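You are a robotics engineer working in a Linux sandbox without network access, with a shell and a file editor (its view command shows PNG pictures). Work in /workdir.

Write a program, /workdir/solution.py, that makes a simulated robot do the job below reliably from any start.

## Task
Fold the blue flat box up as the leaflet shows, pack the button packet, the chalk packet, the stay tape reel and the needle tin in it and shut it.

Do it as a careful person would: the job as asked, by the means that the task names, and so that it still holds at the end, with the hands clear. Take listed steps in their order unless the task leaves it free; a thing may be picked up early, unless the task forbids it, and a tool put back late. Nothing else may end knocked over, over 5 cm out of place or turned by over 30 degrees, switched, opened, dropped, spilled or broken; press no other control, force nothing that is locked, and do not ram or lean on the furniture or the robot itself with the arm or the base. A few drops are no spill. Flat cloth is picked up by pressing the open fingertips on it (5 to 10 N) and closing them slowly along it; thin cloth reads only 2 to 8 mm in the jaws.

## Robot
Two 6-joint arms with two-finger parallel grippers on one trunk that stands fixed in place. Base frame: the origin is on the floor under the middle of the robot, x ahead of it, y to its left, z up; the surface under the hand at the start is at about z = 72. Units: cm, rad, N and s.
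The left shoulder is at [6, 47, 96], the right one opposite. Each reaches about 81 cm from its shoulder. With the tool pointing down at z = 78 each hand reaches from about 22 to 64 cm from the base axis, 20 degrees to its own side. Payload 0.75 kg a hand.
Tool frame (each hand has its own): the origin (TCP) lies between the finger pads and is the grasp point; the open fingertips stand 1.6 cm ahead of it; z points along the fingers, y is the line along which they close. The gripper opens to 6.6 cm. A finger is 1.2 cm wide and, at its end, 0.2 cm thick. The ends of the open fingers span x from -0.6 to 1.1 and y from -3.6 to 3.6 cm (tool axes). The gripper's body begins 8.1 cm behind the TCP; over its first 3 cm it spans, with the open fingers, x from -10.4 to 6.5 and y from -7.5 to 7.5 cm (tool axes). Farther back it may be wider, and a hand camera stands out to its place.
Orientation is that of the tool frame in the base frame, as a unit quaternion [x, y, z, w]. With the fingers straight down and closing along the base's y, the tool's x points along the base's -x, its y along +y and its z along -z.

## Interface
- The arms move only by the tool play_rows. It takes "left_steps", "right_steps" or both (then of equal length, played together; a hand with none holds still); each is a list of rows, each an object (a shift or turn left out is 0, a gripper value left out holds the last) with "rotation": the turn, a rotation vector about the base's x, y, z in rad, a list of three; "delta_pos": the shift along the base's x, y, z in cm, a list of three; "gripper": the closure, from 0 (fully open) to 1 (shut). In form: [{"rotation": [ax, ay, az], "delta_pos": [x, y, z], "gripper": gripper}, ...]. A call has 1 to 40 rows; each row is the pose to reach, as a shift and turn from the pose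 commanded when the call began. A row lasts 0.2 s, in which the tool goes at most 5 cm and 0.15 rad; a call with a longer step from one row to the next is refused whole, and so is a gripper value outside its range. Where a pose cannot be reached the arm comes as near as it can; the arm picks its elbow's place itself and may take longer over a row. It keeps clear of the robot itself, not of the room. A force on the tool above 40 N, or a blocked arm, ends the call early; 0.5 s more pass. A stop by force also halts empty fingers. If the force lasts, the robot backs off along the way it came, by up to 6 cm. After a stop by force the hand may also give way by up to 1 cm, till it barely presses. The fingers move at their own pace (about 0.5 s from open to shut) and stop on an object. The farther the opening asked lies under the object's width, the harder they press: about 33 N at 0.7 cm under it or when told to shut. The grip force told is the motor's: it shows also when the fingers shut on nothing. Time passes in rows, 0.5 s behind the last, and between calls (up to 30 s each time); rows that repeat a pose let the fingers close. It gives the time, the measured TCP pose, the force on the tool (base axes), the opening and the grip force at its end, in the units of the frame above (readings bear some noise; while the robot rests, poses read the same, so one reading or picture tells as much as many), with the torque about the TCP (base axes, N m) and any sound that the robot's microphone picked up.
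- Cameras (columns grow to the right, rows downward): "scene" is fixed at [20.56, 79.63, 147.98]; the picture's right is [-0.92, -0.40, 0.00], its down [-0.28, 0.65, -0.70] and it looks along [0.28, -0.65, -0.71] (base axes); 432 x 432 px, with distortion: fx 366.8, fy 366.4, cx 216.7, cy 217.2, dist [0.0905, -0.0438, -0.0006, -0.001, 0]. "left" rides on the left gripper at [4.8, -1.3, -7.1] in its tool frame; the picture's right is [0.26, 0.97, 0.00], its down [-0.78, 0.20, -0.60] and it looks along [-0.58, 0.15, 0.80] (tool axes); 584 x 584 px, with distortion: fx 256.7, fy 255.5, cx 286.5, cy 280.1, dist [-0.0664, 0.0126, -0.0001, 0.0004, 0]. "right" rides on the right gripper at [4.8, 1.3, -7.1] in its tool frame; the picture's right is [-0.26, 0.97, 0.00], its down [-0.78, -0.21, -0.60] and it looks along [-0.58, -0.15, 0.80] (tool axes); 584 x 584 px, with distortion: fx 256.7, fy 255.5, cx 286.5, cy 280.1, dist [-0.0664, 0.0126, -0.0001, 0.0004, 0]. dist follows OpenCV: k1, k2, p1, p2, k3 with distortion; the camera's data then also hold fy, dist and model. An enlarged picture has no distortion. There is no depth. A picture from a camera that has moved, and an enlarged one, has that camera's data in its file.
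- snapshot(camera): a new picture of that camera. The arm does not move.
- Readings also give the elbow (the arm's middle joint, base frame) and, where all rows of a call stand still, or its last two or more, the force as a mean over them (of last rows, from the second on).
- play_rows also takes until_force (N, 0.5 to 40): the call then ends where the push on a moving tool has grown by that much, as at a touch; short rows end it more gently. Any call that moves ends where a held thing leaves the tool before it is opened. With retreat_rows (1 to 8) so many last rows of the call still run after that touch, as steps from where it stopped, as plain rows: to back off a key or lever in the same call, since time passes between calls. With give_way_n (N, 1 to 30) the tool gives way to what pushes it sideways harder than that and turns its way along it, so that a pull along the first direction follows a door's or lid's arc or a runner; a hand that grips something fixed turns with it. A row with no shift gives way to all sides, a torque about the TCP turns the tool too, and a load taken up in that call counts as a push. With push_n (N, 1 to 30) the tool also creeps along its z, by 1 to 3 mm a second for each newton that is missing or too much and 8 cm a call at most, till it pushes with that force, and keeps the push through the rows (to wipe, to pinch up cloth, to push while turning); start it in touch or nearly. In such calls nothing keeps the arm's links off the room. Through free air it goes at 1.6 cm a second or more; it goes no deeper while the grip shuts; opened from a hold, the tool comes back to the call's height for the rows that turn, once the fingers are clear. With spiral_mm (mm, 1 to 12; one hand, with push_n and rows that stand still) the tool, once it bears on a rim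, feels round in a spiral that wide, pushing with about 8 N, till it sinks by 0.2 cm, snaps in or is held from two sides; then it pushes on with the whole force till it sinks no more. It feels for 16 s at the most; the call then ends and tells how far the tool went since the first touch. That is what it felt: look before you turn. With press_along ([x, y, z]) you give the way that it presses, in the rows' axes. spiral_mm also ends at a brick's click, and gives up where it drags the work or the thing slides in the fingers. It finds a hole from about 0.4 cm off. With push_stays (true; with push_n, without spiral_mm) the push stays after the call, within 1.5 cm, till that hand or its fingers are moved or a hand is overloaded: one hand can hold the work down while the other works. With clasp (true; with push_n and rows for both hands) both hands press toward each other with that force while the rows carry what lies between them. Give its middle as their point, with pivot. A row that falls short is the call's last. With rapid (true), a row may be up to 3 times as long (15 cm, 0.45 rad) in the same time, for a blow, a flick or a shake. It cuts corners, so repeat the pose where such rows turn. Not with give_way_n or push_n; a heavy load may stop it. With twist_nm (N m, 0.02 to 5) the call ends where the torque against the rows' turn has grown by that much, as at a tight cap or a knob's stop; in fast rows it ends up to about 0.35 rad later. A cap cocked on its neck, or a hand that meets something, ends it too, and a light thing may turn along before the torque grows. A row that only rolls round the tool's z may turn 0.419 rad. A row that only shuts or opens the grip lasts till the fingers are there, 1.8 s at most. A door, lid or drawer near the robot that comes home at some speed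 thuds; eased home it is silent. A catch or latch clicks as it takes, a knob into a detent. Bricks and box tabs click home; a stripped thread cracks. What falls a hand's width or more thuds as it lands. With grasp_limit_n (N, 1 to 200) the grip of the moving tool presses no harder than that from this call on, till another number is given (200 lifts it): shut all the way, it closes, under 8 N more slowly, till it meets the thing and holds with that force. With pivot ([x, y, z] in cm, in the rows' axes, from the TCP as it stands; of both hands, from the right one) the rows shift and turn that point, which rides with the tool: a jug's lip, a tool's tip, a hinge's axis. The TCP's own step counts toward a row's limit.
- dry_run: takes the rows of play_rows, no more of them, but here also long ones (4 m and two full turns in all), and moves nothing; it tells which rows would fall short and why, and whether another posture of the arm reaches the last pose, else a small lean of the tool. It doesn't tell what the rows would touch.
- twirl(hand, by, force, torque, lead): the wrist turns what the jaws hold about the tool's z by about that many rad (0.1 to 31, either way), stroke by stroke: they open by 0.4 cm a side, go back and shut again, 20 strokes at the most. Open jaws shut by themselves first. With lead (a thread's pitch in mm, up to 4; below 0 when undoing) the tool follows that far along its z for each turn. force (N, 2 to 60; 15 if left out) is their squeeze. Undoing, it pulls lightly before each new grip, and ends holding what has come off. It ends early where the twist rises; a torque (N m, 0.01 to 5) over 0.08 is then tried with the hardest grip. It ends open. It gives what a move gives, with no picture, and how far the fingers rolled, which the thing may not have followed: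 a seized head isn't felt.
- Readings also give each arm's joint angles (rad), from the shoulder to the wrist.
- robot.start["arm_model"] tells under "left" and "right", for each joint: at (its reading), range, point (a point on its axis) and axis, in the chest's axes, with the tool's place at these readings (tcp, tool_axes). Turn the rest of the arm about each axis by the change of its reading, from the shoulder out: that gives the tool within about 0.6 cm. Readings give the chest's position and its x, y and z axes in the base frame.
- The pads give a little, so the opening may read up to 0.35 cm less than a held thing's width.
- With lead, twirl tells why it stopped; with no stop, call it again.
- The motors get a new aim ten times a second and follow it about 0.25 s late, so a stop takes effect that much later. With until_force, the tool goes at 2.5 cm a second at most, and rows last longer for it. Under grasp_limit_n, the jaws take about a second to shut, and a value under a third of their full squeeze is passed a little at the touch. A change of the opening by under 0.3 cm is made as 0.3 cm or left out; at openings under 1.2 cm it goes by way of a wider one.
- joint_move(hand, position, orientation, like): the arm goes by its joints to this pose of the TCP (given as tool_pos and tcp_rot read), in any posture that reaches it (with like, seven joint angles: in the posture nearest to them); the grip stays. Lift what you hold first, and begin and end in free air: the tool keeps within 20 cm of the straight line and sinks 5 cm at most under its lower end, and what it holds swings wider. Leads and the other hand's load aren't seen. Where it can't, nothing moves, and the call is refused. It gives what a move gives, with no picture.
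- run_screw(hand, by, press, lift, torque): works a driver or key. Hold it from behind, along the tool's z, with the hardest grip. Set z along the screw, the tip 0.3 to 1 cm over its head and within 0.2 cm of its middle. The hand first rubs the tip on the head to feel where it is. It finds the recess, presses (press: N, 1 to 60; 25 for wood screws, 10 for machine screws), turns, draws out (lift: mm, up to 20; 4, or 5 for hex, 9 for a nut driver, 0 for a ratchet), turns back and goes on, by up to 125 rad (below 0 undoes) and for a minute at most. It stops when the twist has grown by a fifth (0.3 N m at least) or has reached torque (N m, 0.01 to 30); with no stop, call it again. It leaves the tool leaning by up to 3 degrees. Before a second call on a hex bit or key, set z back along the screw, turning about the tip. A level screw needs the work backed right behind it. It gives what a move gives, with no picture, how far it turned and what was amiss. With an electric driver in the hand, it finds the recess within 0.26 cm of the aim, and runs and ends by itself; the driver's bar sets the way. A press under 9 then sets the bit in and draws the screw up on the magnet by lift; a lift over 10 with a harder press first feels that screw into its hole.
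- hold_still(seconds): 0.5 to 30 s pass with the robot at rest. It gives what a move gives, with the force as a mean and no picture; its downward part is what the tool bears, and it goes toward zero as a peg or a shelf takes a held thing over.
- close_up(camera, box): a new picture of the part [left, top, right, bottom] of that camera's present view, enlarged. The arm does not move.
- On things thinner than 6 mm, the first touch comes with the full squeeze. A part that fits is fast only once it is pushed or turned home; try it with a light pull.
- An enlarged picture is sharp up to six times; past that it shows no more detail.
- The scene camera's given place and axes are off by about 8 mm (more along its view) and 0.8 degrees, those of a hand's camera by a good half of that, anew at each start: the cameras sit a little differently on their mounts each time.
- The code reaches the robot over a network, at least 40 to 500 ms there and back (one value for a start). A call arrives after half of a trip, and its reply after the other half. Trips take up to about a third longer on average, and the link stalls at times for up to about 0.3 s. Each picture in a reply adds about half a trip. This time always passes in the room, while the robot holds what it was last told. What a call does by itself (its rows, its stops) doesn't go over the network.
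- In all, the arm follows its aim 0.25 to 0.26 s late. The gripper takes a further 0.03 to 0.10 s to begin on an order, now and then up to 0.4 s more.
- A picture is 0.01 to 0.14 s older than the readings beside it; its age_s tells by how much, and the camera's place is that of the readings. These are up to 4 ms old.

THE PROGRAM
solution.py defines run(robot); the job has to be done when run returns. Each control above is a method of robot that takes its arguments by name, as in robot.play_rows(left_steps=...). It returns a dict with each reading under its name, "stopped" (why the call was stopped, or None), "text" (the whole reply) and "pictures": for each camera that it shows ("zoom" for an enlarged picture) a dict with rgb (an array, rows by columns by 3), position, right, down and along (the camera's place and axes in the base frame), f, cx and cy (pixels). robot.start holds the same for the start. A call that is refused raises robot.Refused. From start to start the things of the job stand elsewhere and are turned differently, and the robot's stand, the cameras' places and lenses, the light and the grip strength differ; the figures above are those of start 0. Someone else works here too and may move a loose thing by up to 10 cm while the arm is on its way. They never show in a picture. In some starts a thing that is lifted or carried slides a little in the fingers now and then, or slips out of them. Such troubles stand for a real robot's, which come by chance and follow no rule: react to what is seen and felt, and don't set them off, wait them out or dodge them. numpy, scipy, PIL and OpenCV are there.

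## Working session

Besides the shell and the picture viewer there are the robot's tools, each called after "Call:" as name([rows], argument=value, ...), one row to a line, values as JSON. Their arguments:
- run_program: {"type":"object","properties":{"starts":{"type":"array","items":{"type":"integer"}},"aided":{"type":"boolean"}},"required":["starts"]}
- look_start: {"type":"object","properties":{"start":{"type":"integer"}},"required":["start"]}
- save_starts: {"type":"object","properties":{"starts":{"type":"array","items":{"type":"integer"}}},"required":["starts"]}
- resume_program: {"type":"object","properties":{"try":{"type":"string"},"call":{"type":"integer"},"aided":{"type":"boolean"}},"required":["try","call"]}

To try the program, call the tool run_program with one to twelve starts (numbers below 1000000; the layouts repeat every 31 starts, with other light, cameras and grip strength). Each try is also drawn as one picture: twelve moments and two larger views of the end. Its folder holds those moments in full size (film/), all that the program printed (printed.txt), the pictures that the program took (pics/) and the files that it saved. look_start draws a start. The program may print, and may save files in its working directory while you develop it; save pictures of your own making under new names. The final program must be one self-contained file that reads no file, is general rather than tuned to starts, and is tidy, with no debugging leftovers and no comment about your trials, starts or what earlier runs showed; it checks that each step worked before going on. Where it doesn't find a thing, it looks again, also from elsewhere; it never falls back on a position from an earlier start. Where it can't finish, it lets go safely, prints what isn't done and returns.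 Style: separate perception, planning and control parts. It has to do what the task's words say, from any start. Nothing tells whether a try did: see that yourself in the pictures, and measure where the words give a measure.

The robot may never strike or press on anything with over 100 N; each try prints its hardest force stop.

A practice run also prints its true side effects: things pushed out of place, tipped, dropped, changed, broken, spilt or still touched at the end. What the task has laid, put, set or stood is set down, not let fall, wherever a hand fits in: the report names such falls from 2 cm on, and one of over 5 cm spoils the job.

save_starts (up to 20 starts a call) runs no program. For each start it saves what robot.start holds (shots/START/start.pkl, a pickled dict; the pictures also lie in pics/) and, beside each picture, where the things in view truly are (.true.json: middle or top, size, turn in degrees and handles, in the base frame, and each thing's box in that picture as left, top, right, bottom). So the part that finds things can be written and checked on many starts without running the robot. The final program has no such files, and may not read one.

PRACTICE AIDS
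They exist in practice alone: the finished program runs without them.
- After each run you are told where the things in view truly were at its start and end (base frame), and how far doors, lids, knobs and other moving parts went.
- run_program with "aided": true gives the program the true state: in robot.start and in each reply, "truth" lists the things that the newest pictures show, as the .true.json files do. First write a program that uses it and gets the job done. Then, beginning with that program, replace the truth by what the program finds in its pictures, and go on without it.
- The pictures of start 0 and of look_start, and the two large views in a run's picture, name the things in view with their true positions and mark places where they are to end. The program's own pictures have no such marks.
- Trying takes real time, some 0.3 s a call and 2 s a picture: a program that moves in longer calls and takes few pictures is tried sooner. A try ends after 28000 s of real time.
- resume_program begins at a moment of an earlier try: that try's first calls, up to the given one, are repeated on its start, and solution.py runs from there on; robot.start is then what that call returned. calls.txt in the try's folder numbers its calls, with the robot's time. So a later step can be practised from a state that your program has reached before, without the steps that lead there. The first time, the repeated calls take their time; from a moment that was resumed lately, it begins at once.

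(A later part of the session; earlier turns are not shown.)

```bash
cd /workdir && cat src/k_arm.py src/m_bench.py
```

```text
# ---------------------------------------------------------------- control: the arms

class Body:
    """The link to the robot, with its latest readings."""

    def __init__(self, robot):
        self.robot, self.readings, self.clicks = robot, dict(robot.start), 0

    def call(self, control, **arguments):
        try:
            reply = getattr(self.robot, control)(**arguments)
        except self.robot.Refused as refusal:
            raise Trouble(f"{control} was refused: {refusal}") from None
        self.readings.update(reply)
        self.clicks += sum(line.count("click") for line in reply["text"].splitlines() if line.startswith("heard"))
        return reply

    def joints(self, hand):
        return np.array(self.readings[hand + "_joint angles"])[JOINTS]

    def read_pose(self, hand):
        return Pose(self.readings[hand + "_tool_pos"],
                    Rotation.from_quat(self.readings[hand + "_tcp_rot"]).as_matrix())

    def picture(self, camera, data):
        return Picture(camera, data, None if camera == "scene" else self.joints(camera))


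class Arm:
    """One arm, driven in true poses: the tracker's joint offsets are taken out of every command."""

    def __init__(self, body, tracker, hand):
        self.body, self.tracker, self.hand = body, tracker, hand
        self.linkage = tracker.linkages[hand]

    @property
    def joints(self):
        return self.body.joints(self.hand) + self.tracker.offsets(self.hand)

    @property
    def pose(self):
        as_read = self.linkage.tool(self.body.joints(self.hand))
        return self.linkage.tool(self.joints) @ as_read.inverse() @ self.body.read_pose(self.hand)

    @property
    def opening(self):
        return self.body.readings[self.hand + "_grip_width"]

    @property
    def is_holding(self):
        return self.opening > 1.2 and self.body.readings[self.hand + "_grip_force"] > 3

    @property
    def force(self):
        return np.array(self.body.readings[self.hand + "_wrist_force"])

    @property
    def torque(self):
        return np.array(self.body.readings[self.hand + "_wrist_torque"])

    def fingertip(self, side):
        return self.pose([TIP_X, side * self.opening / 2, TIP_Z])

    def play(self, poses, openings=None, holding=False, **options):
        """Pass through the poses, one to a row; False if stopped by a force or, when holding, by a lost grip."""
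        joints, _ = self.linkage.track(np.array([pose.p for pose in poses]), np.array([pose.R for pose in poses]),
                                       self.joints)
        anchor = last = self.body.read_pose(self.hand)
        aims = []
        for q, opening in zip(joints, np.broadcast_to(np.nan if openings is None else openings, len(poses))):
            aim = self.linkage.tool(q - self.tracker.offsets(self.hand))
            aims += [(pose, opening) for pose in densified([last, aim], ROW_SHIFT, ROW_TURN)]
            last = aim
        releases = 0 if holding else 3
        while aims:
            rows = []
            for aim, opening in aims[:40]:
                rows.append({"delta_pos": (aim.p - anchor.p).tolist(),
                             "rotation": rotvec_of(aim.R @ anchor.R.T).tolist()})
                if np.isfinite(opening):
                    rows[-1]["gripper"] = float(np.clip(1 - opening / FULL_OPENING, 0, 1))
            stopped = self.body.call("play_rows", **{self.hand + "_steps": rows}, **options)["stopped"]
            if not stopped:
                anchor, aims = aim, aims[40:]
            elif releases and "left the tool" in stopped:
                anchor, releases = self.body.read_pose(self.hand), releases - 1
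                aims = aims[np.argmin([pose_gap(anchor, pose) for pose, _ in aims[:40]]):]
            else:
                return False
        return True

    def glide(self, *poses, step=2.0, opening=None, rest=1, **options):
        """Go straight from pose to pose, at most step cm to a row."""
        path = densified([self.pose, *poses], step)
        return self.play(path + path[-1:] * rest, opening, **options)

    def settle(self, pose, within=0.12, tries=4):
        """Take out what the soft joints leave of a move."""
        for _ in range(tries):
            if pose_gap(self.pose, pose) < within:
                break
            self.glide(pose)

    def loaded(self, force):
        """The pose to command so that the tool, held where it is, pushes with this much more force."""
        tool, points, axes = self.linkage.chain(self.joints)
        torques = np.cross(axes, tool.p - points) @ np.asarray(force) / 100
        return self.linkage.tool(self.joints + torques / JOINT_STIFFNESS) @ tool.inverse() @ self.pose

    def press(self, force, within=2.5):
        """Bear down on what the tool touches till it pushes back with this force; False if it does not."""
        for _ in range(6):
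            missing = force - self.force
            if np.linalg.norm(missing) < within:
                return True
            self.play([self.loaded(-0.8 * missing) if self.force[2] > 7 else self.pose.shifted(-0.25 * EZ)] * 2)
        return False

    def unload(self):
        self.play([self.loaded(self.force)] * 2)

    def wait(self, seconds):
        self.body.call("hold_still", seconds=seconds)

    def grip(self, opening, **options):
        return self.play([self.pose], opening, **options)

    def swing(self, joints):
        """Go through free air to a posture; False if the robot finds no way there."""
        as_read = joints - self.tracker.offsets(self.hand)
        pose = self.linkage.tool(as_read)
        try:
            reply = self.body.call("joint_move", hand=self.hand, position=pose.p.tolist(),
                                   orientation=Rotation.from_matrix(pose.R).as_quat().tolist(),
                                   like=np.insert(as_read, 2, 0.0).tolist())
        except Trouble:
            return False
        if reply["stopped"]:
            raise Trouble("the arm met something on its way")
        return True

    def snapshot(self):
        picture = self.body.picture(self.hand, self.body.call("snapshot", camera=self.hand)["pictures"][self.hand])
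        picture.hide_fingers(self.tracker.mount(self.hand), self.opening, 6)
        if self.is_holding:
            picture.hide_load(self.tracker.mount(self.hand))
        return picture


# ---------------------------------------------------------------- control: looking and getting about

PARKED = {"left": (28.0, 52.0, 104.0), "right": (28.0, -42.0, 104.0)}


class Bench:
    """The two arms at the table, with all that is known of it."""

    def __init__(self, robot):
        self.body = body = Body(robot)
        self.first = {name: body.picture(name, data) for name, data in robot.start["pictures"].items()}
        hands = ("left", "right")
        chest = np.array(robot.start["chest position"])
        self.tracker = Tracker({hand: Linkage(robot.start["arm_model"][hand], chest) for hand in hands},
                               {hand: body.read_pose(hand).inverse() @ self.first[hand].pose for hand in hands})
        self.arms = {hand: Arm(body, self.tracker, hand) for hand in hands}
        self.left, self.right = self.arms.values()
        self.room, self.board = Room(), None
        for hand in hands:
            self.first[hand].hide_fingers(self.tracker.mount(hand), FULL_OPENING, 20)

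    @property
    def carton(self):
        return self.tracker.carton

    def swing_is_clear(self, arm, start, end):
        poses = [arm.linkage.tool(q) for q in np.linspace(start, end, 14)[1:-1]]
        p, R = stacked(poses)
        lowest = (p[:, None] + np.einsum("nij,mj->nmi", R, HAND_POINTS))[..., 2].min()
        floor = min(ceiling(self.carton), arm.linkage.tool(start).p[2], arm.linkage.tool(end).p[2]) - 1.0
        points = rim_points(self.carton)
        gap = min(min(hand_gap(pose, points), np.linalg.norm(points - pose.p + 1.5 * EZ, axis=1).min() - 1) for pose in poses)
        return min(self.room.clearance(p, R).min(), gap) > 1 and min(p[:, 2].min(), lowest + 2) > floor

    def travel(self, arm, joints):
        """Take the hand through free air to a posture, higher up or by a detour if need be; False if it cannot."""
        start = arm.joints
        routes = [[joints]] + [[(start + joints) / 2 - [0, rise, 0, 0, 0, 0], joints] for rise in (0.2, 0.4, 0.6)]
        clear = [route for route in routes if all(self.swing_is_clear(arm, *leg) for leg in zip([start] + route, route))]
        routes = (clear or routes[-1:])[:2] + [[self.parked(arm), joints]]
        return any(all(arm.swing(posture) for posture in route) for route in routes)

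    @staticmethod
    def parked(arm):
        return arm.linkage.solve(np.array(PARKED[arm.hand]), axes_from(-EZ, EY))[0]

    def park(self, arm):
        if np.abs(arm.joints - self.parked(arm)).max() > 0.2:
            self.travel(arm, self.parked(arm))

    def leave(self, arm, back):
        """Draw the fingers back along themselves, then rise over the carton and open them."""
        drawn = arm.pose.shifted(-back * arm.pose.R[:, 2])
        arm.glide(drawn, rest=0)
        arm.glide(drawn.shifted(EZ * max(0.5, ceiling(self.carton) + 1 - drawn.p[2])), opening=FULL_OPENING,
                  rest=2, grasp_limit_n=200)

    def scene_picture(self, points=None, margin=30):
        """A picture from the fixed camera, enlarged to show just these points if any are given."""
        if points is None:
            return self.body.picture("scene", self.body.call("snapshot", camera="scene")["pictures"]["scene"])
        whole = self.first["scene"]
        pixels = whole.project(points, self.tracker.camera(whole)[0])
        size = min(np.ptp(pixels, axis=0).max() + margin, whole.size.min() - 1)
        corner = np.clip((pixels.min(0) + pixels.max(0) - size) / 2, 0, whole.size - 1 - size)
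        reply = self.body.call("close_up", camera="scene", box=[int(v) for v in (*corner, *(corner + size))])
        return self.body.picture("scene", reply["pictures"]["zoom"])

    def tour(self, arm, target, count):
        """Pictures of the target out of several postures, which also show where the fingertips are."""
        pictures = []
        for posture in calibration_postures(arm.linkage, self.room, self.tracker.mount(arm.hand), target,
                                            arm.joints, count):
            if self.travel(arm, posture):
                pictures.append(arm.snapshot())
        self.tracker.fit_fingertips(arm.hand, pictures)
        for picture in pictures:
            picture.hide_fingers(self.tracker.mount(arm.hand), FULL_OPENING, 6)
        return pictures

    def survey(self):
        """Find the flat blank, learn the left arm's errors on it, and map the free table round it."""
        self.park(self.right)
        self.park(self.left)
        overviews = [self.first["scene"], self.first["left"], self.scene_picture(), self.left.snapshot()]
        guesses = blank_guesses(self.tracker, overviews)
        if not guesses:
            raise Trouble("the flat box was not found")
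        self.tracker.carton = guesses[0]
        pictures = self.tour(self.left, self.carton.pose([0, 3, 0]), 7)
        self.park(self.left)
        pictures.append(self.scene_picture(rim_points(self.carton)))
        if fit_blank(self.tracker, pictures) < 0.5:
            raise Trouble("the flat box was not made out")
        bare = bare_table(self.tracker, overviews + pictures)
        self.room.learn(bare, self.carton)
        self.board = find_board(self.tracker, overviews + pictures, bare)
        if self.board:
            self.room.lower(self.board(rectangle(BOARD_SIDE + 7, BOARD_SIDE + 7)), 3.0)

    def look(self, arm, cartons, shift, yaw, folds):
        """Find the carton anew. It should be like the first of the cartons, within these cm and degrees."""
        priors = [self.tracker.expecting(carton, shift, yaw, folds) for carton in cartons]
        self.tracker.adopt(priors[0])
        loose = [name for name in FOLDS if self.tracker.doubt(name) > 4]
        pictures, eyes = [], []
        for count in range(1, 6):
            posture = telling_view(self.tracker, self.room, arm.hand, self.first[arm.hand], arm.joints, loose, eyes)
            if posture is not None:
                self.travel(arm, posture)
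                eyes.append(arm.linkage.tool(posture)(self.tracker.mount(arm.hand).p))
                pictures.append(arm.snapshot())
            if posture is None or count == 3:
                pictures.append(self.scene_picture(rim_points(self.carton), 90))
                priors += [prior.expecting(prior.carton, 6, 25, {name: 20 for name in loose}) for prior in priors]
            if count == 4:
                priors.append(priors[0].expecting(priors[0].carton, 6, 25, {name: 25 for name in FOLDS}))
            if count > 1:
                self.tracker.adopt(max((follow_carton(prior, pictures) for prior in priors),
                                       key=lambda trial: rim_share(trial, pictures)))
                self.tracker.adopt(self.tracker.expecting(self.carton, 0, 0, {}))
                if is_convincing(self.tracker, pictures, loose):
                    return
        if rim_share(self.tracker, pictures) < 0.4:
            raise Trouble("the box was lost from sight")

    def glance(self, arm):
        """Whether the carton still lies where it did, by a picture that also sharpens its place."""
        pictures = [arm.snapshot()]
        hits, total = self.tracker.agreement(pictures, lenient=True)
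        found = follow_carton(self.tracker.expecting(self.carton, 3, 10, {}), pictures)
        moved = pose_gap(found.carton.pose, self.carton.pose) > 0.6 and found.agreement(pictures)[0] > 1.2 * hits + 8
        if moved or hits < 0.3 * total - 10:
            return False
        self.tracker.adopt(self.tracker.expecting(self.carton, 0.1, 0.3, {}))
        self.tracker.fit(pictures, (5, 4, 3))
        return True

    def reach(self, arm, plan):
        """Bring the open hand over the start of the best way that the plan gives; None if the carton has moved."""
        index, posture, ease = easiest(plan(self.carton), arm.linkage, self.room, arm.joints)
        if ease < -0.05 or not self.travel(arm, posture):
            raise Trouble("the box lies out of reach")
        if not self.glance(arm):
            self.look(arm, [self.carton], 5, 20, {})
            return None
        ways = plan(self.carton)
        return ways[min(index, len(ways) - 1)]
```

```bash
cd /workdir && cat src/n_folder.py src/l_packing.py
```

```text
# ---------------------------------------------------------------- control: folding

class Mishap(Exception):
    """A handling broke off; it may be tried again after a new look."""


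class Folder(Bench):
    """Folds the blank up with the left hand, move by move, looking after each at what it has done."""

    MOST_TRIES = {"pry": 8, "pinch": 5, "roll": 4, "squeeze": 3, "press": 4, "drag": 5}

    def __init__(self, robot):
        super().__init__(robot)
        self.tries = Counter()

    @property
    def locked(self):
        """The double wall's two tabs click as they go home."""
        return self.body.clicks >= 2 or (self.tries["press", "wall top"] >= 3 and is_rolled(self.carton))

    def fold(self):
        while move := next_move(self.carton, self.tries, self.locked, self.room, self.left.linkage, self.left.joints):
            self.perform(move)

    def perform(self, move):
        arm = self.left
        if self.tries[move.key] >= (25 if move.goal else self.MOST_TRIES[move.skill]):
            raise Trouble(f"the {move.name} would not go where it should")
        way = self.reach(arm, move.plan)
        if way is None:
            return
        self.tries[move.key] += 1
        before = self.carton
        try:
            getattr(self, move.skill)(arm, way)
        except Mishap:
            arm.unload()
            arm.grip(arm.opening + 2.0, grasp_limit_n=200)
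            self.leave(arm, 4.0)
        after = before.changed(move.outcome, move.goal)
        spreads = {name: 3.0 for name in FOLDS if before.angles[name] > 3}
        spreads.update({name: 8 + 0.3 * abs(angle - before.angles[name]) for name, angle in move.outcome.items()})
        if move.outcome is LOCKED:
            spreads.update({name: 12.0 for name in lineage("inner wall")})
        halfway = before.changed(SPRUNG) if move.outcome is LOCKED else between(before, after, 0.5)
        self.look(arm, [after, halfway, before], 1.5, 8, spreads)

    @staticmethod
    def play(arm, poses, openings=None, **options):
        if not arm.play(poses, openings, **options):
            raise Mishap

    def descend(self, arm, way, pose, opening):
        """From over the way's start to this pose just short of the carton."""
        if not arm.glide(way.hover, pose, opening=opening, grasp_limit_n=200):
            raise Mishap
        arm.settle(pose, 0.15, 2)

    def pry(self, arm, way):
        axis, holding = way.crease.R[:, 1], 25 * EZ + 6 * way.crease.R[:, 0]

        def lean(degrees, closing=0.0):
            over = Pose.about(arm.fingertip(-way.flip), -axis * np.radians(degrees))
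            pose = over @ arm.loaded(0.6 * (arm.force - holding))
            return pose.shifted(-way.flip * pose.R[:, 1] * closing / 2)

        opening = way.openings[0] + 0.5
        above = pry_pose(way.crease, way.inset, way.leans[0] + 1.3, opening, way.flip, 0.4)
        self.descend(arm, way, above, opening)
        self.play(arm, [above.shifted(-0.65 * EZ)] * 2)
        arm.press(holding, 3.5)
        flat = way.states[0].angles[way.name] < 8
        for _ in range(5 * flat):
            if arm.torque @ axis > 0.25:
                break
            self.play(arm, [lean(0.9)])
        self.play(arm, [arm.pose], opening - 1.8, grasp_limit_n=5)
        for _ in range(7 * flat):
            if arm.torque @ axis < 0.12:
                break
            self.play(arm, [lean(-0.55)])
        seat = arm.opening - way.openings[0]
        for stage, width in enumerate(way.openings[1:] + seat):
            holding = (25 - 2 * stage) * EZ + max(0, 6 - 2 * stage) * way.crease.R[:, 0]
            step = lean(way.leans[stage + 1] - way.leans[stage], way.openings[stage] - way.openings[stage + 1])
            self.play(arm, [step], width - 1.6, grasp_limit_n=min(6 + stage, 8))
            if arm.opening < width - 1.0:
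                break
        else:
            arm.wait(4)
        arm.play([arm.loaded(arm.force).shifted(0.3 * EZ)] * 2)
        clear = arm.pose.shifted(0.5 * EZ + 0.5 * way.flip * arm.pose.R[:, 1])
        arm.play([clear] * 2, min(FULL_OPENING, arm.opening + 1.4), grasp_limit_n=200)
        self.leave(arm, 5.0)

    def take(self, arm, way):
        """Slip the fingers round the panel's rim and shut them."""
        entry, first = way.poses[0], way.poses[1].shifted(0.1 * EZ)
        self.descend(arm, way, entry.shifted(-(way.hold.depth + 0.8) * entry.R[:, 2]), way.opening)
        if not arm.glide(entry, step=1.0):
            raise Mishap
        if way.scoops:
            raised = first.shifted(way.flip * first.R[:, 1] * (way.opening - CARD) / 2)
            poses = [entry.toward(raised, k / 3) for k in (1, 2, 3)] + [raised.toward(first, k / 3) for k in (1, 2, 3)]
            self.play(arm, poses + [first] * 2, way.opening * np.array([1, 1, 1, 0.66, 0.33, 0, 0, 0]))
        else:
            self.play(arm, [first] * 3, 0.0)
        if arm.opening < 0.08 + way.hold.thickness / 2:
            raise Mishap

    def lead(self, arm, way):
        """Lead the pinched panel along the way's legs, keeping the carton pressed to the table where they ask."""
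        lift = 0.1
        for leg in way.legs:
            lift = lift if leg.lift is None else leg.lift
            count = len(leg.states) - 1
            for indices in np.array_split(np.arange(1, count + 1), max(1, round(count / leg.stage))):
                poses = [way.hold.pose(leg.states[index], way.flip).shifted(lift * EZ) for index in indices]
                self.play(arm, poses + poses[-1:], holding=True)
                if arm.opening < 0.08:
                    raise Mishap
                if leg.bear is not None:
                    lift += np.clip((arm.force[2] - leg.bear) / 30, -0.3, 0.4)
            if leg.press:
                arm.press(leg.press * EZ, 3.5)
            if leg.pause:
                arm.wait(leg.pause)
                if arm.force[2] > 10:
                    arm.unload()

    def pinch(self, arm, way):
        self.take(arm, way)
        self.lead(arm, way)
        arm.play([arm.pose] * 3, 2.2 + way.hold.thickness)
        self.leave(arm, way.hold.depth + 1.5)

    def drag(self, arm, way):
        self.descend(arm, way, way.poses[0].shifted(0.4 * EZ), 5.0)
        self.play(arm, [way.poses[0].shifted(-0.1 * EZ)] * 2)
        arm.press(14 * EZ, 4)
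        for pose in way.poses[2::2] + way.poses[-1:] * 3:
            aim = Pose([*pose.p[:2], arm.pose.p[2] + np.clip((arm.force[2] - 14) / 30, -0.3, 0.3)], pose.R)
            if not arm.glide(aim, step=1.0):
                raise Mishap
        arm.unload()
        self.leave(arm, 2.0)

    def roll(self, arm, way):
        self.body.clicks = 0
        self.take(arm, way)
        self.lead(arm, way)
        for last, (finger, *key) in zip(way.keys, way.keys[1:]):
            count = int(max(abs(key[1] - last[2]) / 6, abs(key[2] - last[3]) / 0.4, 2)) + 1
            points, elevations, openings = (np.linspace(a, b, count + 1) for a, b in zip(last[1:], key))
            poses = [fork_pose(way.crease, way.flip, finger, *row) for row in zip(points, elevations, openings)][1:]
            self.play(arm, poses + poses[-1:] * 2, [*openings, openings[-1]])
        self.clamp(arm, way)

    def squeeze(self, arm, way):
        self.descend(arm, way, way.poses[0].shifted(5.2 * EZ), 5.0)
        if not arm.glide(way.poses[0], step=1.0):
            raise Mishap
        self.clamp(arm, way)

    def clamp(self, arm, way):
        """Squeeze the foot of the double wall, rocking the hand so that the tabs slide over the floor."""
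        pose = fork_pose(way.crease, way.flip, 1, (CARD / 2, 0.9), 90, 1.2)
        for rock in (0, 9, -4, 11, -4, 0):
            if arm.opening > 0.95 or rock == 0:
                self.play(arm, [Pose.about(way.crease.p, way.crease.R[:, 1] * np.radians(rock)) @ pose] * 3, 0.0)
        arm.play([pose] * 3, 2.6)
        self.leave(arm, 5.5)

    def press(self, arm, way):
        self.descend(arm, way, way.poses[0].shifted(0.1 * EZ), 1.5)
        self.play(arm, [way.poses[0].shifted(-0.6 * EZ)] * 2)
        for force in (12, 24):
            arm.press(force * EZ, 4.0)
        arm.unload()
        self.leave(arm, 2.0)


# ---------------------------------------------------------------- planning: packing and shutting

PLACES = [(x, y, CARD / 2) for y in (3.6, -2.2) for x in (-3.9, 3.9)]
LEANS = (0, 15, -15, 28, -28, 40, -40)
HOOK_OPENING, NUDGE_OPENING = 5.5, 4.0
CARRY_Z = TABLE_Z + 8.5
SHUT = {"back wall": 90.0, "lid": 90.0, "lid flap": 90.0, "left lid wing": 88.0, "right lid wing": 88.0}


def grip_pose(foot, azimuth, lean):
    """The tool at an item's flanks: closing along this azimuth in the item's frame, and leaning about that line."""
    across = turn_deg(EZ, azimuth)[:, 0]
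    down = turn_deg(across, lean) @ -EZ
    return foot @ tool_at(1.15 * EZ + (0.7 - 0.5 * sind(abs(lean))) * down / cosd(lean), down, across)


def pick_ways(carton, item, others, lean):
    """Grips on an item whose fingers keep off the other items and the carton."""
    azimuths = range(0, 360, 30 if item.is_round else 90)
    things = np.vstack([rim_points(carton, 1)] + [other.pose(other.outline()[0] + ITEM_HEIGHT * EZ) for other in others])
    ways = []
    for azimuth in azimuths:
        pose = grip_pose(item.pose, azimuth, lean)
        fingers = pose([[TIP_X, side * 3.7, TIP_Z - 0.5] for side in (-1, 1)])
        gap = np.linalg.norm((fingers[:, None] - things)[..., :2], axis=-1).min()
        if gap > 0.5 and hand_gap(pose, things) > 0.5:
            span = item.width if azimuth % 180 else item.length
            cost = max(0.0, 1.5 - gap) / 3 + (span - item.width) / 10 + lean ** 2 / 7000
            ways.append(Way([pose], [carton], 0.0, cost, CARRY_Z))
    return ways


def place_ways(carton, place, lean):
    """Lower an item straight down to its place, with the fingers closing parallel to the front wall."""
    foot = carton.pose @ Pose(place)
    ways = []
    for azimuth in (0, 180):
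        pose = grip_pose(foot, azimuth, lean)
        shank = carton.pose.inverse()(pose.p - 3.0 / cosd(lean) * pose.R[:, 2])
        if shank[1] > -4.6:
            ways.append(Way([pose.shifted(7 * EZ), pose], [carton] * 2, 0.0, 0.0, CARRY_Z, foot=foot))
    return ways


def transfer_ways(carton, pick, place):
    """Lift an item, carry it level and lower it, turning it either way round; low if nothing stands in the way."""
    start, end = pick.poses[0], place.poses[-1]
    yaw, points, ways = Pose(R=end.R @ start.R.T).yaw, rim_points(carton), []
    for spun in (yaw, yaw - 360 * np.sign(yaw)):
        shares = np.linspace(0, 1, int(max(abs(spun) / 12, np.linalg.norm(end.p - start.p) / 3)) + 2)
        track = start.p + np.outer(shares, end.p - start.p)
        near = np.linalg.norm((track[:, None] - points)[..., :2], axis=-1).min(0) < 4.0
        height = max(CARRY_Z, points[near, 2].max(initial=0.0) + 3.5)
        carry = [Pose([x, y, height], turn_deg(EZ, share * spun) @ start.R) for share, (x, y, _) in zip(shares, track)]
        poses = [start, *carry, end]
        ways.append(Way(poses, [carton] * len(poses), 0.0, pick.cost + (height - CARRY_Z) / 50, CARRY_Z, foot=place.foot))
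    return ways


def is_inside(item, carton):
    """Whether an item lies in the tray, clear of where the lid's wings and flap go down."""
    x, y, _ = carton.pose.inverse()(item.pose(item.outline()[0])).T
    return np.abs(x).max() < 8.2 and y.min() > -5.8 and y.max() < 7.5


def free_places(carton, others):
    """The places in the tray at which no other item is in the way of an item and the fingers."""
    points = np.vstack([[99.0] * 3] + [carton.pose.inverse()(item.pose(item.outline()[0])) for item in others])
    return [place for place in PLACES if (np.abs(points - place)[:, :2] - [3.7, 2.6]).max(1).min() > 0]


def rated(ways, linkage, room):
    """The ways that an arm can follow, each after its ease as lessened by its cost, the best first."""
    eases = [way.merit(linkage, room)[1][0] if way.fits() else -1.0 for way in ways]
    return sorted(((min(ease, 0.6) * np.exp(-2 * way.cost), way) for ease, way in zip(eases, ways) if ease > 0.1),
                  key=lambda entry: -entry[0])


def grips_for(carton, item, others, linkages, room):
    """For each hand and lean with which the item can be picked up, the rated ways to do so."""
    grips = {(hand, lean): rated(pick_ways(carton, item, others, lean), linkages[hand], room)
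             for hand in linkages for lean in LEANS}
    return {key: picks for key, picks in grips.items() if picks}


def best_transfer(carton, grips, place, linkages, room):
    """The ease, the hand and the way that best bring an item to the place."""
    pairs = [(min(picking, placing), hand, pick, way) for (hand, lean), picks in grips.items()
             for placing, way in rated(place_ways(carton, place, lean), linkages[hand], room)
             for picking, pick in picks[:6]]
    options = [(-1.0, None, None)]
    for hope, hand, pick, way in sorted(pairs, key=lambda pair: -pair[0])[:20]:
        options += [(ease, hand, way) for ease, way in rated(transfer_ways(carton, pick, way), linkages[hand], room)]
        if any(ease > 0.7 * hope for ease, _, _ in options):
            break
    return max(options, key=lambda option: option[0])


def worth(ease):
    return np.interp(ease, [0.0, 0.04, 0.5], [0, 1, 1.6])


def packing_plan(carton, grips, places, linkages, room):
    """For as many items as may be, each to its own place: ease, hand, way and item; the hardest comes first.

    The front places suit fewer grips, so they are given away first.
    """
    options = {(item, place): (*best_transfer(carton, grips[item], place, linkages, room), item)
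               for item in grips for place in places}
    count = min(len(grips), len(places))
    pairs = max((list(zip(items, order)) for items in combinations(grips, count) for order in permutations(places, count)),
                key=lambda pairs: sum(worth(options[pair][0]) * (1 - 0.02 * pair[1][1]) for pair in pairs))
    return sorted((options[pair] for pair in pairs if options[pair][1]), key=lambda option: option[0])


def lid_slope(carton):
    return carton.angles["back wall"] + carton.angles["lid"]


def hook_pose(carton, flip, steepest):
    """The upper fingertip lies on the outside of the lid, the lower one behind the back wall."""
    crease, slope = carton.crease("back wall"), lid_slope(carton)
    along = np.interp(slope, [72, 100], [11.7, 5.0])
    overhang = (PANELS["lid"].length - along) * np.tan(np.radians(max(0.0, 200 - steepest - slope)))
    standoff = CARD / 2 + np.interp(slope, [110, 150], [0.25, 0.05]) + overhang
    point = crease.inverse()(carton.placements()["lid"](PANELS["lid"].hinge + [0, along, -standoff]))[[0, 2]]
    backing = np.degrees(np.arcsin(np.clip((CARD / 2 - point[0]) / HOOK_OPENING, 0, 1)))
    return fork_pose(crease, flip, -1, point, min(steepest, 180 - backing), HOOK_OPENING)


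def lid_at(carton, lid, flap=None):
    return carton.changed({"back wall": 90.0, "lid": lid, "lid flap": flap or carton.angles["lid flap"]})


def hook_ways(carton):
    """From behind, push the back wall up and the lid over till it is ajar; later follow it down."""
    upright = carton.changed({"back wall": 88.0, "lid": np.clip(carton.angles["lid"], 12.0, 55.0)})
    raising = morph(carton.changed({"lid": carton.angles["lid"] - 7}), upright, lid_at(carton, 60), step=4.0)
    states = raising + [lid_at(carton, 78, 100), lid_at(carton, 88, 90)]
    return [Way([hook_pose(state, flip, steepest) for state in states], states, cost=cost)
            for steepest, cost in ((135, 0.0), (125, 0.1)) for flip in FLIPS]


def nudge_ways(carton):
    """From the front, back the tray; then bend the flap in and lead it past the double wall; then press the lid."""
    def on_flap(state, gap=0.0):
        placed = state.placements()["lid flap"]
        corner = 0.5 * abs(placed.R[:, 2] @ carton.pose.R @ [0, sind(elevation), cosd(elevation)])
        return carton.pose.inverse()(placed(PANELS["lid flap"].hinge + [0, 1.9, -CARD / 2 - corner - gap]))

    ajar, shut = lid_at(carton, 60), carton.changed(SHUT)
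    tucking = morph(ajar, lid_at(carton, 60, 108), lid_at(carton, 76, 108))
    ways = []
    for elevation, cost in ((45, 0.0), (35, 0.05), (57, 0.15)):
        ahead = np.array([0, cosd(elevation), -sind(elevation)])
        backing = np.array([0, -7.65 - 0.5 * sind(elevation), 3.2])
        parts = {"back": ([backing], [carton]),
                 "tuck": ([backing - 4 * ahead, [0, -10.5, 11.5], on_flap(ajar, 2.0)] + [on_flap(s) for s in tucking],
                          [ajar] * 3 + tucking),
                 "clear": ([on_flap(tucking[-1]) - 3.5 * ahead], tucking[-1:]),
                 "press": ([[0, -7.0, 9.0], [0, -5.0, 5.8]], [shut] * 2)}
        for flip in FLIPS:
            poses = {name: [carton.pose @ tool_at(np.array(tip), ahead, flip * EX) for tip in tips]
                     for name, (tips, _) in parts.items()}
            ways.append(Way(sum(poses.values(), []), sum((states for _, states in parts.values()), []), cost=cost,
                            parts=poses, clears=TABLE_Z + 9))
    return ways


def shutting_ease(sites, linkages):
    ease = sites.ease(nudge_ways(sites.carton), linkages["right"], np.ones(len(sites.yaws), bool))
    return np.minimum(ease, sites.ease(hook_ways(sites.carton), linkages["left"], ease > 0.1))


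def packing_scores(sites, linkages, places, grips):
    """Scores each site by how many items can be brought to it with their grips, and by how it suits the shutting."""
    shutting = np.clip(shutting_ease(sites, linkages) / 0.5, 0, 1)
    if not grips:
        return 3 * shutting
    wanted = np.abs(wrap_deg(sites.yaws + sites.carton.pose.yaw)) < 60
    placing = {(place, hand, lean): sites.ease(place_ways(sites.carton, place, lean), linkages[hand], wanted)
               for place in places for hand, lean in {key for options in grips for key in options}}
    packing = [{place: np.max([0 * shutting] + [np.minimum(picks[0][0], placing[place, hand, lean] - 0.12)
                                                for (hand, lean), picks in options.items()], 0) for place in places}
               for options in grips]
    scores = np.max([sum(worth(item[place]) for item, place in zip(packing, order)) for order in permutations(places)], 0)
    return scores + 2 * shutting * (scores > 1)
```

```bash
cd /workdir && cat src/o_packer.py dev/dev.py dev/pk.py
```

```text
# ---------------------------------------------------------------- control: packing and shutting

class Packer(Folder):
    """Brings the items into the folded tray with whichever hand suits."""

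    def __init__(self, robot):
        super().__init__(robot)
        self.items = wanted_items()

    def other(self, arm):
        return self.right if arm is self.left else self.left

    def relocate(self, rate):
        """Slide the tray, with whatever lies in it, to the site that is rated best; False if there is none."""
        self.tries["relocate"] += 1
        move = self.tries["relocate"] < 10 and relocation(self.carton, self.room, self.left.linkage, self.left.joints, rate)
        if move:
            self.park(self.right)
            self.perform(move)
        return bool(move)

    def shutting_site(self):
        while min(easiest(plan(self.carton), arm.linkage, self.room, arm.joints)[2]
                  for plan, arm in ((nudge_ways, self.right), (hook_ways, self.left))) < 0.08:
            if not self.relocate(lambda sites: packing_scores(sites, self.tracker.linkages, [], [])):
                raise Trouble("no place was found for the box that both hands reach")

    def calibrate(self, arm):
        """Learn the other arm's errors from pictures of the tray, whose place is known."""
        self.tries["calibrate"] += 1
        self.park(self.other(arm))
        for _ in range(2):
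            pictures = self.tour(arm, self.carton.pose([0, 2, 3]), 7)
            trial = self.tracker.expecting(self.carton, 0.2, 0.5, {})
            trial.fit(pictures, (40, 40, 30, 30, 20, 20, 14, 10, 7, 5, 3, 3))
            if rim_share(trial, pictures) > 0.55:
                return self.tracker.adopt(trial)
        raise Trouble(f"the {arm.hand} hand's camera did not make out the box")

    def support(self, point, item=None):
        """The point, at the height of what the item would stand on there."""
        height = TABLE_Z
        if (np.abs(self.carton.pose.inverse()(point)[:2]) < [9.2, 7.4]).all():
            below = [other for other in self.others(item) if np.linalg.norm((other.pose.p - point)[:2]) < 2.0]
            height = TABLE_Z + CARD + ITEM_HEIGHT * len(below)
        elif self.board and np.abs(self.board.inverse()(point)[:2]).max() < BOARD_SIDE / 2:
            height = BOARD_Z
        return np.array([*point[:2], height])

    def spot(self, item, picture, middle, radius):
        """Note where the item lies, if the picture shows it within the radius."""
        camera = self.tracker.camera(picture)[0]
        pose, score = TopView(picture, camera, self.support(middle, item), radius).find(item)
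        if score > 0.4 and abs(self.support(pose.p, item)[2] - pose.p[2]) > 0.1:
            pose, score = TopView(picture, camera, self.support(pose.p, item), 3.0).find(item)
        found = score > (0.7 if radius > 2.5 else 0.6)
        if found:
            item.pose = pose
            item.place = self.carton.pose.inverse() @ pose if is_inside(item, self.carton) else None
        return found

    def spot_below(self, item, arm, middle):
        """Whether the hand's camera shows the item at or near the spot; else it is sought all round."""
        picture = arm.snapshot()
        if self.spot(item, picture, middle, 6.0) or self.spot(item, picture, middle, 2.0):
            return True
        self.search([item], middle)
        return False

    def overviews(self, target):
        """Pictures of a spot on the table, one after another, each from another side."""
        eyes = []
        for arm in (self.left, self.right) if target[1] > 0 else (self.right, self.left):
            mount = self.tracker.mount(arm.hand)
            poses, postures = reachable_views(arm.linkage, self.room, view_poses(mount, target, 25, (90, 72, 55)),
                                              TABLE_Z + 11)
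            for _ in range(min(2, len(poses))):
                cameras = np.array([pose(mount.p) for pose in poses])
                merits = 0.3 * cameras[:, 2] - 0.3 * np.abs(postures - arm.joints).sum(1)
                index = np.argmax(merits - sum(4 * np.exp(-np.linalg.norm(cameras - eye, axis=1) / 10) for eye in eyes))
                eyes.append(cameras[index])
                self.park(self.other(arm))
                if self.travel(arm, postures[index]):
                    yield arm.snapshot()

    def search(self, items, first):
        """Look for the items about a spot, then in the tray, on the board and all round."""
        spots = [first, self.carton.pose.p] + ([self.board.p] if self.board else [])
        ring = [middle + 16 * turn_deg(EZ, bearing)[:, 0] for middle in (first, spots[-1]) for bearing in range(0, 360, 72)]
        for target, views in [(spot, 3) for spot in spots] + [(spot, 1) for spot in ring]:
            for picture in islice(self.overviews(self.support(target)), views):
                items = [item for item in items if not self.spot(item, picture, target, 15.0)]
                if not items:
                    return
        for item in items:
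            item.pose = item.place = None

    def others(self, item):
        for other in self.items:
            if other.place:
                other.pose = self.carton.pose @ other.place
        return [other for other in self.items if other.pose and other is not item]

    def next_transfer(self, todo):
        """The ease, hand, way and item of the next transfer; None if the tray has been moved instead.

        An item that reaches no free place wherever the tray stands is laid on top of another.
        """
        linkages, others = self.tracker.linkages, self.others(None)
        grips = {item: grips_for(self.carton, item, self.others(item), linkages, self.room) for item in todo}
        tops = [tuple(item.place.p + ITEM_HEIGHT * EZ) for item in others if item.place and item.place.p[2] < 1]
        for places in filter(None, (free_places(self.carton, others), tops)):
            plan = packing_plan(self.carton, grips, places, linkages, self.room)
            if not plan or (not self.tries["relocate"] and (len(plan) < len(todo) or plan[0][0] < 0.2)):
                if self.relocate(lambda sites: packing_scores(sites, linkages, places, list(grips.values()))):
                    return None
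            if plan:
                return plan[0]
        raise Trouble(f"the {todo[0].name} cannot be brought to the box")

    def pack(self):
        self.search(self.items, self.board.p if self.board else np.array([42.0, -12.0, TABLE_Z]))
        while todo := [item for item in self.items if item.pose and not item.place and self.tries[item.name] < 6]:
            if transfer := self.next_transfer(todo):
                _, hand, way, item = transfer
                if hand == "right" and not self.tries["calibrate"]:
                    self.calibrate(self.right)
                    self.search(todo, np.mean([item.pose.p for item in todo], 0))
                else:
                    self.transfer(item, self.arms[hand], way)

    def transfer(self, item, arm, way):
        """Bring an item along the way, unless it is found to have moved, and see where it has got to."""
        self.tries[item.name] += 1
        self.park(self.other(arm))
        planned = item.pose
        if not self.travel(arm, way.merit(arm.linkage, self.room)[0][0, 0]) or not self.spot_below(item, arm, planned.p):
            return
        shift, spun = item.pose.p - planned.p, wrap_deg(4 * (item.pose.yaw - planned.yaw)) / 4
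        if np.linalg.norm(shift) > 1.5 or abs(spun) > 15:
            return
        start = Pose(way.poses[0].p + shift, turn_deg(EZ, spun) @ way.poses[0].R)
        path = densified([start, Pose([*start.p[:2], way.poses[1].p[2]], start.R), *way.poses[2:-1]], 2.0)
        place, undisturbed = self.carton.pose.inverse() @ way.poses[-1], True
        try:
            self.pick(arm, start.shifted(-0.4 * EZ * self.tries["missed", item.name]))
            self.play(arm, path + path[-1:] * 2, holding=True)
            if undisturbed := self.glance(arm):
                self.set_down(arm, self.carton.pose @ place)
        except Mishap:
            self.tries["missed", item.name] += arm.pose.p[2] < start.p[2] + 3
        if arm.is_holding:
            self.put_back(arm, path, start)
        released = arm.pose([TIP_X, 0, 1.0])
        arm.glide(arm.pose.shifted(EZ * max(0.5, CARRY_Z + 1 - arm.pose.p[2])), opening=arm.opening + 0.1, rest=0)
        arm.grip(FULL_OPENING, grasp_limit_n=200)
        self.spot_below(item, arm, released)
        if not undisturbed:
            self.look(arm, [self.carton], 5, 20, {})

    def lower(self, arm, pose):
        """Come straight down to a pose, the last part gently; False if something is in the way well above it."""
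        above = pose.shifted(1.7 * EZ)
        if not arm.glide(Pose([*pose.p[:2], arm.pose.p[2]], pose.R), above, step=1.0, holding=arm.is_holding):
            return False
        arm.settle(above, 0.15, 2)
        for _ in range(3):
            arm.glide(pose, step=0.35, until_force=9)
            if arm.force[2] > 5 or arm.pose.p[2] < pose.p[2] + 0.15:
                break
        return arm.pose.p[2] < pose.p[2] + 1.1

    def pick(self, arm, pose):
        """Grip an item lightly, with the fingertips just off the ground."""
        if not self.lower(arm, pose):
            raise Mishap
        if arm.force[2] > 4:
            arm.glide(arm.loaded(arm.force).shifted(0.6 * EZ))
        self.play(arm, [arm.pose] * 3, 0.0, grasp_limit_n=10)
        if not 3.2 < arm.opening < 5.6:
            arm.grip(FULL_OPENING, grasp_limit_n=200)
            raise Mishap

    def set_down(self, arm, pose):
        if not self.lower(arm, pose.shifted(-0.1 * EZ)):
            raise Mishap
        arm.play([arm.pose] * 3, arm.opening + 1.1, grasp_limit_n=200)

    def put_back(self, arm, path, start):
        back = path[np.argmin([pose_gap(arm.pose, pose) for pose in path])::-1]
        arm.glide(*[pose for pose in back if pose.p[2] > CARRY_Z - 0.1] or back[:1], holding=True)
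        self.lower(arm, start)
        arm.play([arm.pose] * 3, FULL_OPENING, grasp_limit_n=200)


class Job(Packer):
    """Shuts the lid with both hands."""

    def shut(self):
        left, right = self.left, self.right
        self.park(left)
        if self.reach(right, nudge_ways) is None or (hook := self.reach(left, hook_ways)) is None:
            return
        nudge = min(nudge_ways(self.carton), key=lambda way: pose_gap(way.top, right.pose))
        self.descend(right, nudge, nudge.parts["back"][0], NUDGE_OPENING)
        self.descend(left, hook, hook.poses[0], HOOK_OPENING)
        self.mark("ready")
        left.glide(*hook.poses[1:-2], step=0.7, rest=3)
        self.mark("ajar")
        right.glide(*nudge.parts["tuck"][:3], step=1.5)
        self.mark("atflap")
        right.glide(*nudge.parts["tuck"][3:], step=0.4, rest=3)
        self.mark("tucked")
        left.glide(hook.poses[-2], step=0.4, rest=3)
        self.mark("lid78")
        right.glide(*nudge.parts["clear"], step=1.0)
        self.mark("clear")
        left.glide(hook.poses[-1], step=0.3, rest=3)
        self.mark("lid88")
        right.glide(*nudge.parts["press"], step=1.0)
        right.press(15 * EZ, 4.0)
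        self.mark("pressed")
        self.leave(left, 4.0)
        self.mark("leftoff")
        right.wait(20)
        right.unload()
        self.leave(right, 3.0)
        self.mark("rightoff")


import sys, pickle, time, base64, zlib, traceback
np.set_printoptions(precision=2, suppress=True, linewidth=170)
LOG=open('log.txt','w'); TRUTH={}; FRESH=[]; NV=[0]
def log(*a):
    print(*a,file=LOG); LOG.flush()
def short(n): return n.replace('blue flat box','').strip() or 'box'
ABBR={n:''.join(w[0] for w in n.split()).upper() for n in FOLDS}; ABBR['lid']='LID'; ABBR['lid flap']='FLAP'
_call=Body.call; CALLS=[]
def _logged(self,control,**a):
    try: r=_call(self,control,**a)
    except Trouble as t: log('   REFUSED',str(t)[:100],{k:np.round(v,2) for k,v in a.items() if k in('position','like')},self.readings['left_joint angles']); raise
    CALLS.append((control,a,{k:v for k,v in r.items() if k not in('pictures','truth')}))
    if r.get('truth'):
        FRESH[:]=[short(t['name']) for t in r['truth']]
        for t in r['truth']: TRUTH[short(t['name'])]=t
    extra=[l[:130] for l in r['text'].split('\n') if not l.startswith(('left_','right_','chest','clock','left joints','right joints','stops so far')) and 'as much as was asked' not in l]
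    if control in('play_rows','joint_move','hold_still') and (extra or r['stopped']): log('   !',self.robot._n-1+OFFSET[0],control,r['stopped'] or '',[e for e in extra if not r['stopped'] or r['stopped'][:20] not in e])
    return r
Body.call=_logged
def fmt(angles): return ' '.join(f'{ABBR[n]}={v:.0f}' for n,v in angles.items() if abs(v)>1.5)
def truth_line():
    if 'box' not in TRUTH: return ''
    b=TRUTH['box']; return f"T({b['centre'][0]},{b['centre'][1]},{b['yaw']:.0f}{' tilt %d'%b['tilt'] if b['tilt'] else ''}) "+fmt({n:TRUTH[n]['now'] for n in FOLDS if n in FRESH and 'now' in TRUTH[n]})
def est(B,tag=''):
    c=B.carton; log(f"#{B.body.robot._n-1} {tag} E({c.pose.p[0]:.1f},{c.pose.p[1]:.1f},{c.pose.yaw:.1f}) {fmt(c.angles)} | {truth_line()}")
def state(B,arm,tag,frame,aim=None):
    p=frame.inverse()@arm.pose; s=''
    if aim is not None: s=f'err {frame.R.T@(arm.pose.p-aim.p)} {np.degrees(frame.R.T@rotvec_of(arm.pose.R@aim.R.T)).round(1)}'
    log(f"#{B.body.robot._n-1} {tag} tip {p([TIP_X,0,TIP_Z])} {s} F {(frame.R.T@arm.force).round(0)} w {arm.opening} g {B.body.readings[arm.hand+'_grip_force']:.0f} | {truth_line()}")
def draw(pic,cam,carton):
    im=pic.rgb.copy(); ch,pts,J,e=edge_evidence(pic,cam,carton,3)
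    for uv,m in zip(pic.project(pts,cam),e): cv2.circle(im,tuple(int(v) for v in uv*16),16,(255,255,0) if abs(m)<2.5 else (255,0,0),-1,cv2.LINE_AA,4)
    return im
def save(im,tag):
    NV[0]+=1; cv2.imwrite(f'v_{NV[0]:03d}_{tag}.jpg',im[...,::-1])
DRAW=False; VERB=0; LAST=[]
_conv=is_convincing
def is_convincing(tracker,pictures,folds):
    r=_conv(tracker,pictures,folds); LAST[:]=[len(pictures),rim_share(tracker,pictures)]
    if not r: log('   unsure',len(pictures),f'{LAST[1]:.2f}',{ABBR[n]:(round(tracker.carton.angles[n]),*map(int,tracker.agreement(pictures,fold=n))) for n in folds})
    if DRAW or not r:
        for p in pictures[-2 if len(pictures)==2 else -1:]: save(draw(p,tracker.camera(p)[0],tracker.carton),'fit')
    return r
_perform=Folder.perform; _glance=Bench.glance; _play=Arm.play; _easiest=easiest; EASE=[None]; NM=[0]; STOP=[None]
def easiest(*a):
    r=_easiest(*a); EASE[0]=(r[0],round(r[2],2)); return r
def diffs(B):
    c=B.carton; b=TRUTH.get('box'); o=[]
    for n in FOLDS:
        t=TRUTH[n].get('now') if n in TRUTH and n in FRESH else None
        if abs(c.angles[n])>2.5 or abs(t or 0)>2.5: o.append(f"{ABBR[n]}{c.angles[n]:.0f}"+(f"/{t:.0f}" if t is not None and abs(t-c.angles[n])>2.5 else '' if t is not None else '?'))
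    return f"({c.pose.p[0]:.1f},{c.pose.p[1]:.1f},{c.pose.yaw:.0f})"+(f"[{b['centre'][0]-c.pose.p[0]:.1f},{b['centre'][1]-c.pose.p[1]:.1f},{wrap_deg(b['yaw']-c.pose.yaw):.0f}] " if b else ' ')+' '.join(o)
class Halt(Exception): pass
def perform(B,move):
    if STOP[0] and STOP[0](B,move): raise Halt
    checkpoint(B,f'm{B.count:02d}',quiet=True); n=B.body.robot._n-1+OFFSET[0]; B.count+=1; NOTE[:]=[]
    try: _perform(B,move)
    finally: log(f"m{B.count-1:02d} #{n} {move.skill} {ABBR.get(move.name,'')}{'>(%.0f,%.0f,%.0f)'%(*move.goal.p[:2],move.goal.yaw) if move.goal else ''} {' '.join(NOTE)} v{LAST[0]}:{LAST[1]:.2f} {diffs(B)}")
LAST[:]=[0,0]; NOTE=[]
def glance(B,arm):
    NOTE.append(f'e{EASE[0]}'); p=B.carton.pose; r=_glance(B,arm); g=pose_gap(p,B.carton.pose)
    if not r or g>.15: NOTE.append(f'glance {g:.2f}' if r else 'MOVED')
    return r
def play(arm,poses,*a,**k):
    r=_play(arm,poses,*a,**k)
    if VERB: R=arm.tracker.carton.pose.R; P=arm.tracker.carton.pose.inverse()@arm.pose; log(f"  #{arm.body.robot._n-1+OFFSET[0]} {arm.hand[0]} {sys._getframe(1).f_code.co_name[:5]}/{sys._getframe(2).f_code.co_name[:5]} tip {P([TIP_X,0,TIP_Z])} el {np.degrees(np.arcsin(-arm.pose.R[2,2])):.0f} F {(R.T@arm.force).round()} M {(R.T@arm.torque).round(1)} w {arm.opening} | "+(truth_line() if VERB is True else ' '.join(f"{ABBR[n]}={TRUTH[n]['now']:.0f}" for n in FOLDS if ABBR[n] in VERB and n in FRESH)))
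    return r
Folder.perform=perform; Bench.glance=glance; Arm.play=play; Bench.count=0
def _mis(self,*a): NOTE.append('MISHAP:'+sys._getframe(1).f_code.co_name+'/'+sys._getframe(2).f_code.co_name)
Mishap.__init__=_mis
def peek(B,point,size=28,tag='peek'):
    w=B.first['scene']; cam=B.tracker.camera(w)[0]; uv=w.project(np.array(point,float),cam); h=size/2*w.focal[0]/np.linalg.norm(point-cam.p)
    c=np.clip(uv-h,0,w.size-1-2*h); r=B.body.call('close_up',camera='scene',box=[int(v) for v in(*c,*(c+2*h))]); save(r['pictures']['zoom']['rgb'],tag)
def handpic(B,arm,tag='hand'): save(B.body.call('snapshot',camera=arm.hand)['pictures'][arm.hand]['rgb'],tag)
def checkpoint(B,name,extra=None,quiet=False):
    B.body.call('hold_still',seconds=0.5); n=B.body.robot._n-1
    t=B.tracker; pose=lambda p:(p.p,p.R)
    d=dict(errors=t.errors,cov=t.cov,carton=(pose(t.carton.pose),t.carton.angles),truth=TRUTH,fresh=FRESH,room=B.room.__dict__,extra=extra,more=dict(count=B.count,tries=dict(B.tries),clicks=B.body.clicks,board=pose(B.board) if B.board else None,items=[(i.pose and pose(i.pose),i.place and pose(i.place)) for i in getattr(B,'items',[])]),readings={k:v for k,v in B.body.readings.items() if k.startswith(('left_','right_'))},start=B.start)
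    open(f'ck_{name}_{n+OFFSET[0]}.pkz','wb').write(zlib.compress(pickle.dumps(d)))
    if not quiet: log('checkpoint',name,n+OFFSET[0])
OFFSET=[0]
class Shim:
    def __init__(s,robot,start): s.__dict__.update(_r=robot,start=start)
    def __getattr__(s,k): return getattr(s._r,k)
def begin(robot,cls=None):
    cls=cls or Folder
    if not globals().get('CK'):
        B=cls(robot); B.start={k:v for k,v in robot.start.items() if k!='truth'}
        B.start['pictures']={k:{**v,'rgb':np.zeros_like(v['rgb'])} for k,v in B.start['pictures'].items()}
        for t in robot.start.get('truth',[]): TRUTH[short(t['name'])]=t; FRESH.append(short(t['name']))
        return B
    d=pickle.loads(zlib.decompress(base64.b64decode(CK))); B=cls(Shim(robot,d['start'])); B.start=d['start']; B.body.readings.update(d['readings'])
    t=B.tracker; t.errors=d['errors']; t.cov=d['cov']; t.carton=Carton(Pose(*d['carton'][0]),d['carton'][1]); TRUTH.update(d['truth']); FRESH[:]=d['fresh']; B.room.__dict__.update(d['room']); B.extra=d['extra']
    m=d.get('more')
    if m: B.count=m['count']; B.tries=Counter(m['tries']); B.body.clicks=m['clicks']; B.board=Pose(*m['board']) if m['board'] else None
    for i,(a,b) in zip(getattr(B,'items',[]),(m or {}).get('items',[])): i.pose=a and Pose(*a); i.place=b and Pose(*b)
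    OFFSET[0]=CKN-(robot._n-1)
    return B
def run(robot):
    t0=time.time(); B=begin(robot,globals().get('Job'))
    try: experiment(B)
    except Halt: log('halt')
    except Trouble as t: log('TROUBLE',t)
    except Exception: log(traceback.format_exc())
    pickle.dump(CALLS,open('calls.pkl','wb'))
    log(f"end #{robot._n-1} clock {B.body.readings['clock']} real {time.time()-t0:.0f}")
ITEMS=('button packet','needle tin','chalk packet','stay tape reel')
def item_truth(n):
    t=TRUTH.get(n); return f"T({t['centre'][0]},{t['centre'][1]},{t['centre'][2]} y{t['yaw']:.0f} t{t['tilt']}){'' if n in FRESH else '?'}" if t else ''
_find=TopView.find; SC=[0]
def find(V,item):
    r=_find(V,item); SC[0]=r[1]; return r
TopView.find=find
_spot=Packer.spot; SAVED=[None]
def spot(B,item,picture,middle,radius):
    r=_spot(B,item,picture,middle,radius); t=TRUTH.get(item.name)
    log(f"  #{B.body.robot._n-1+OFFSET[0]} spot {item.name[:6]} {picture.camera[0]} r{radius:.0f} {SC[0]:.2f}",(f"at {item.pose.p.round(1)} err {(item.pose.p+[0,0,.85]-t['centre']).round(1) if t else ''} {'' if item.is_round or not t else round(wrap_deg(2*(item.pose.yaw-t['yaw']))/2)} {'IN %s'%item.place.p.round(1) if item.place else ''}" if r else 'NO '+item_truth(item.name)))
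    if SAVED[0] is not picture and (PICS or not r or SC[0]<.75): SAVED[0]=picture; save(picture.rgb,'spot_'+item.name[:4])
    return r
Packer.spot=spot; PICS=False
_transfer=Packer.transfer
def transfer(B,item,arm,way):
    checkpoint(B,f't{B.count:02d}',quiet=True); B.count+=1; NOTE[:]=[]
    log(f"t{B.count-1:02d} #{B.body.robot._n-1+OFFSET[0]} {item.name} {arm.hand} lean {np.degrees(np.arccos(-way.poses[0].R[2,2])):.0f} e{way.merit(arm.linkage,B.room)[1][0]:.2f} to {B.carton.pose.inverse()(way.foot.p).round(1)}")
    try: _transfer(B,item,arm,way)
    finally: log('   ',' '.join(NOTE),item_truth(item.name),diffs(B))
Packer.transfer=transfer
_cal=Packer.calibrate
def calibrate(B,arm):
    _cal(B,arm); log(f"#{B.body.robot._n-1+OFFSET[0]} calibrated",np.degrees(B.tracker.offsets(arm.hand)).round(1),B.tracker.errors[BLOCK[arm.hand]][6:9].round(2),'sd',np.degrees(np.sqrt(np.diag(B.tracker.cov)[BLOCK[arm.hand]][:6])).round(2),diffs(B))
Packer.calibrate=calibrate
def mark(B,tag):
    o=[]
    for arm in (B.left,B.right):
        P=B.carton.pose.inverse()@arm.pose; o.append(f"{arm.hand[0]} {P([TIP_X,0,TIP_Z]).round(1)} F{(B.carton.pose.R.T@arm.force).round()}")
    peek(B,B.carton.pose([0,0,5]),30,tag); log(f"#{B.body.robot._n-1+OFFSET[0]} {tag}",*o,truth_line().replace('LS=90 ','').replace('RS=90 ',''))
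Job.mark=mark
```

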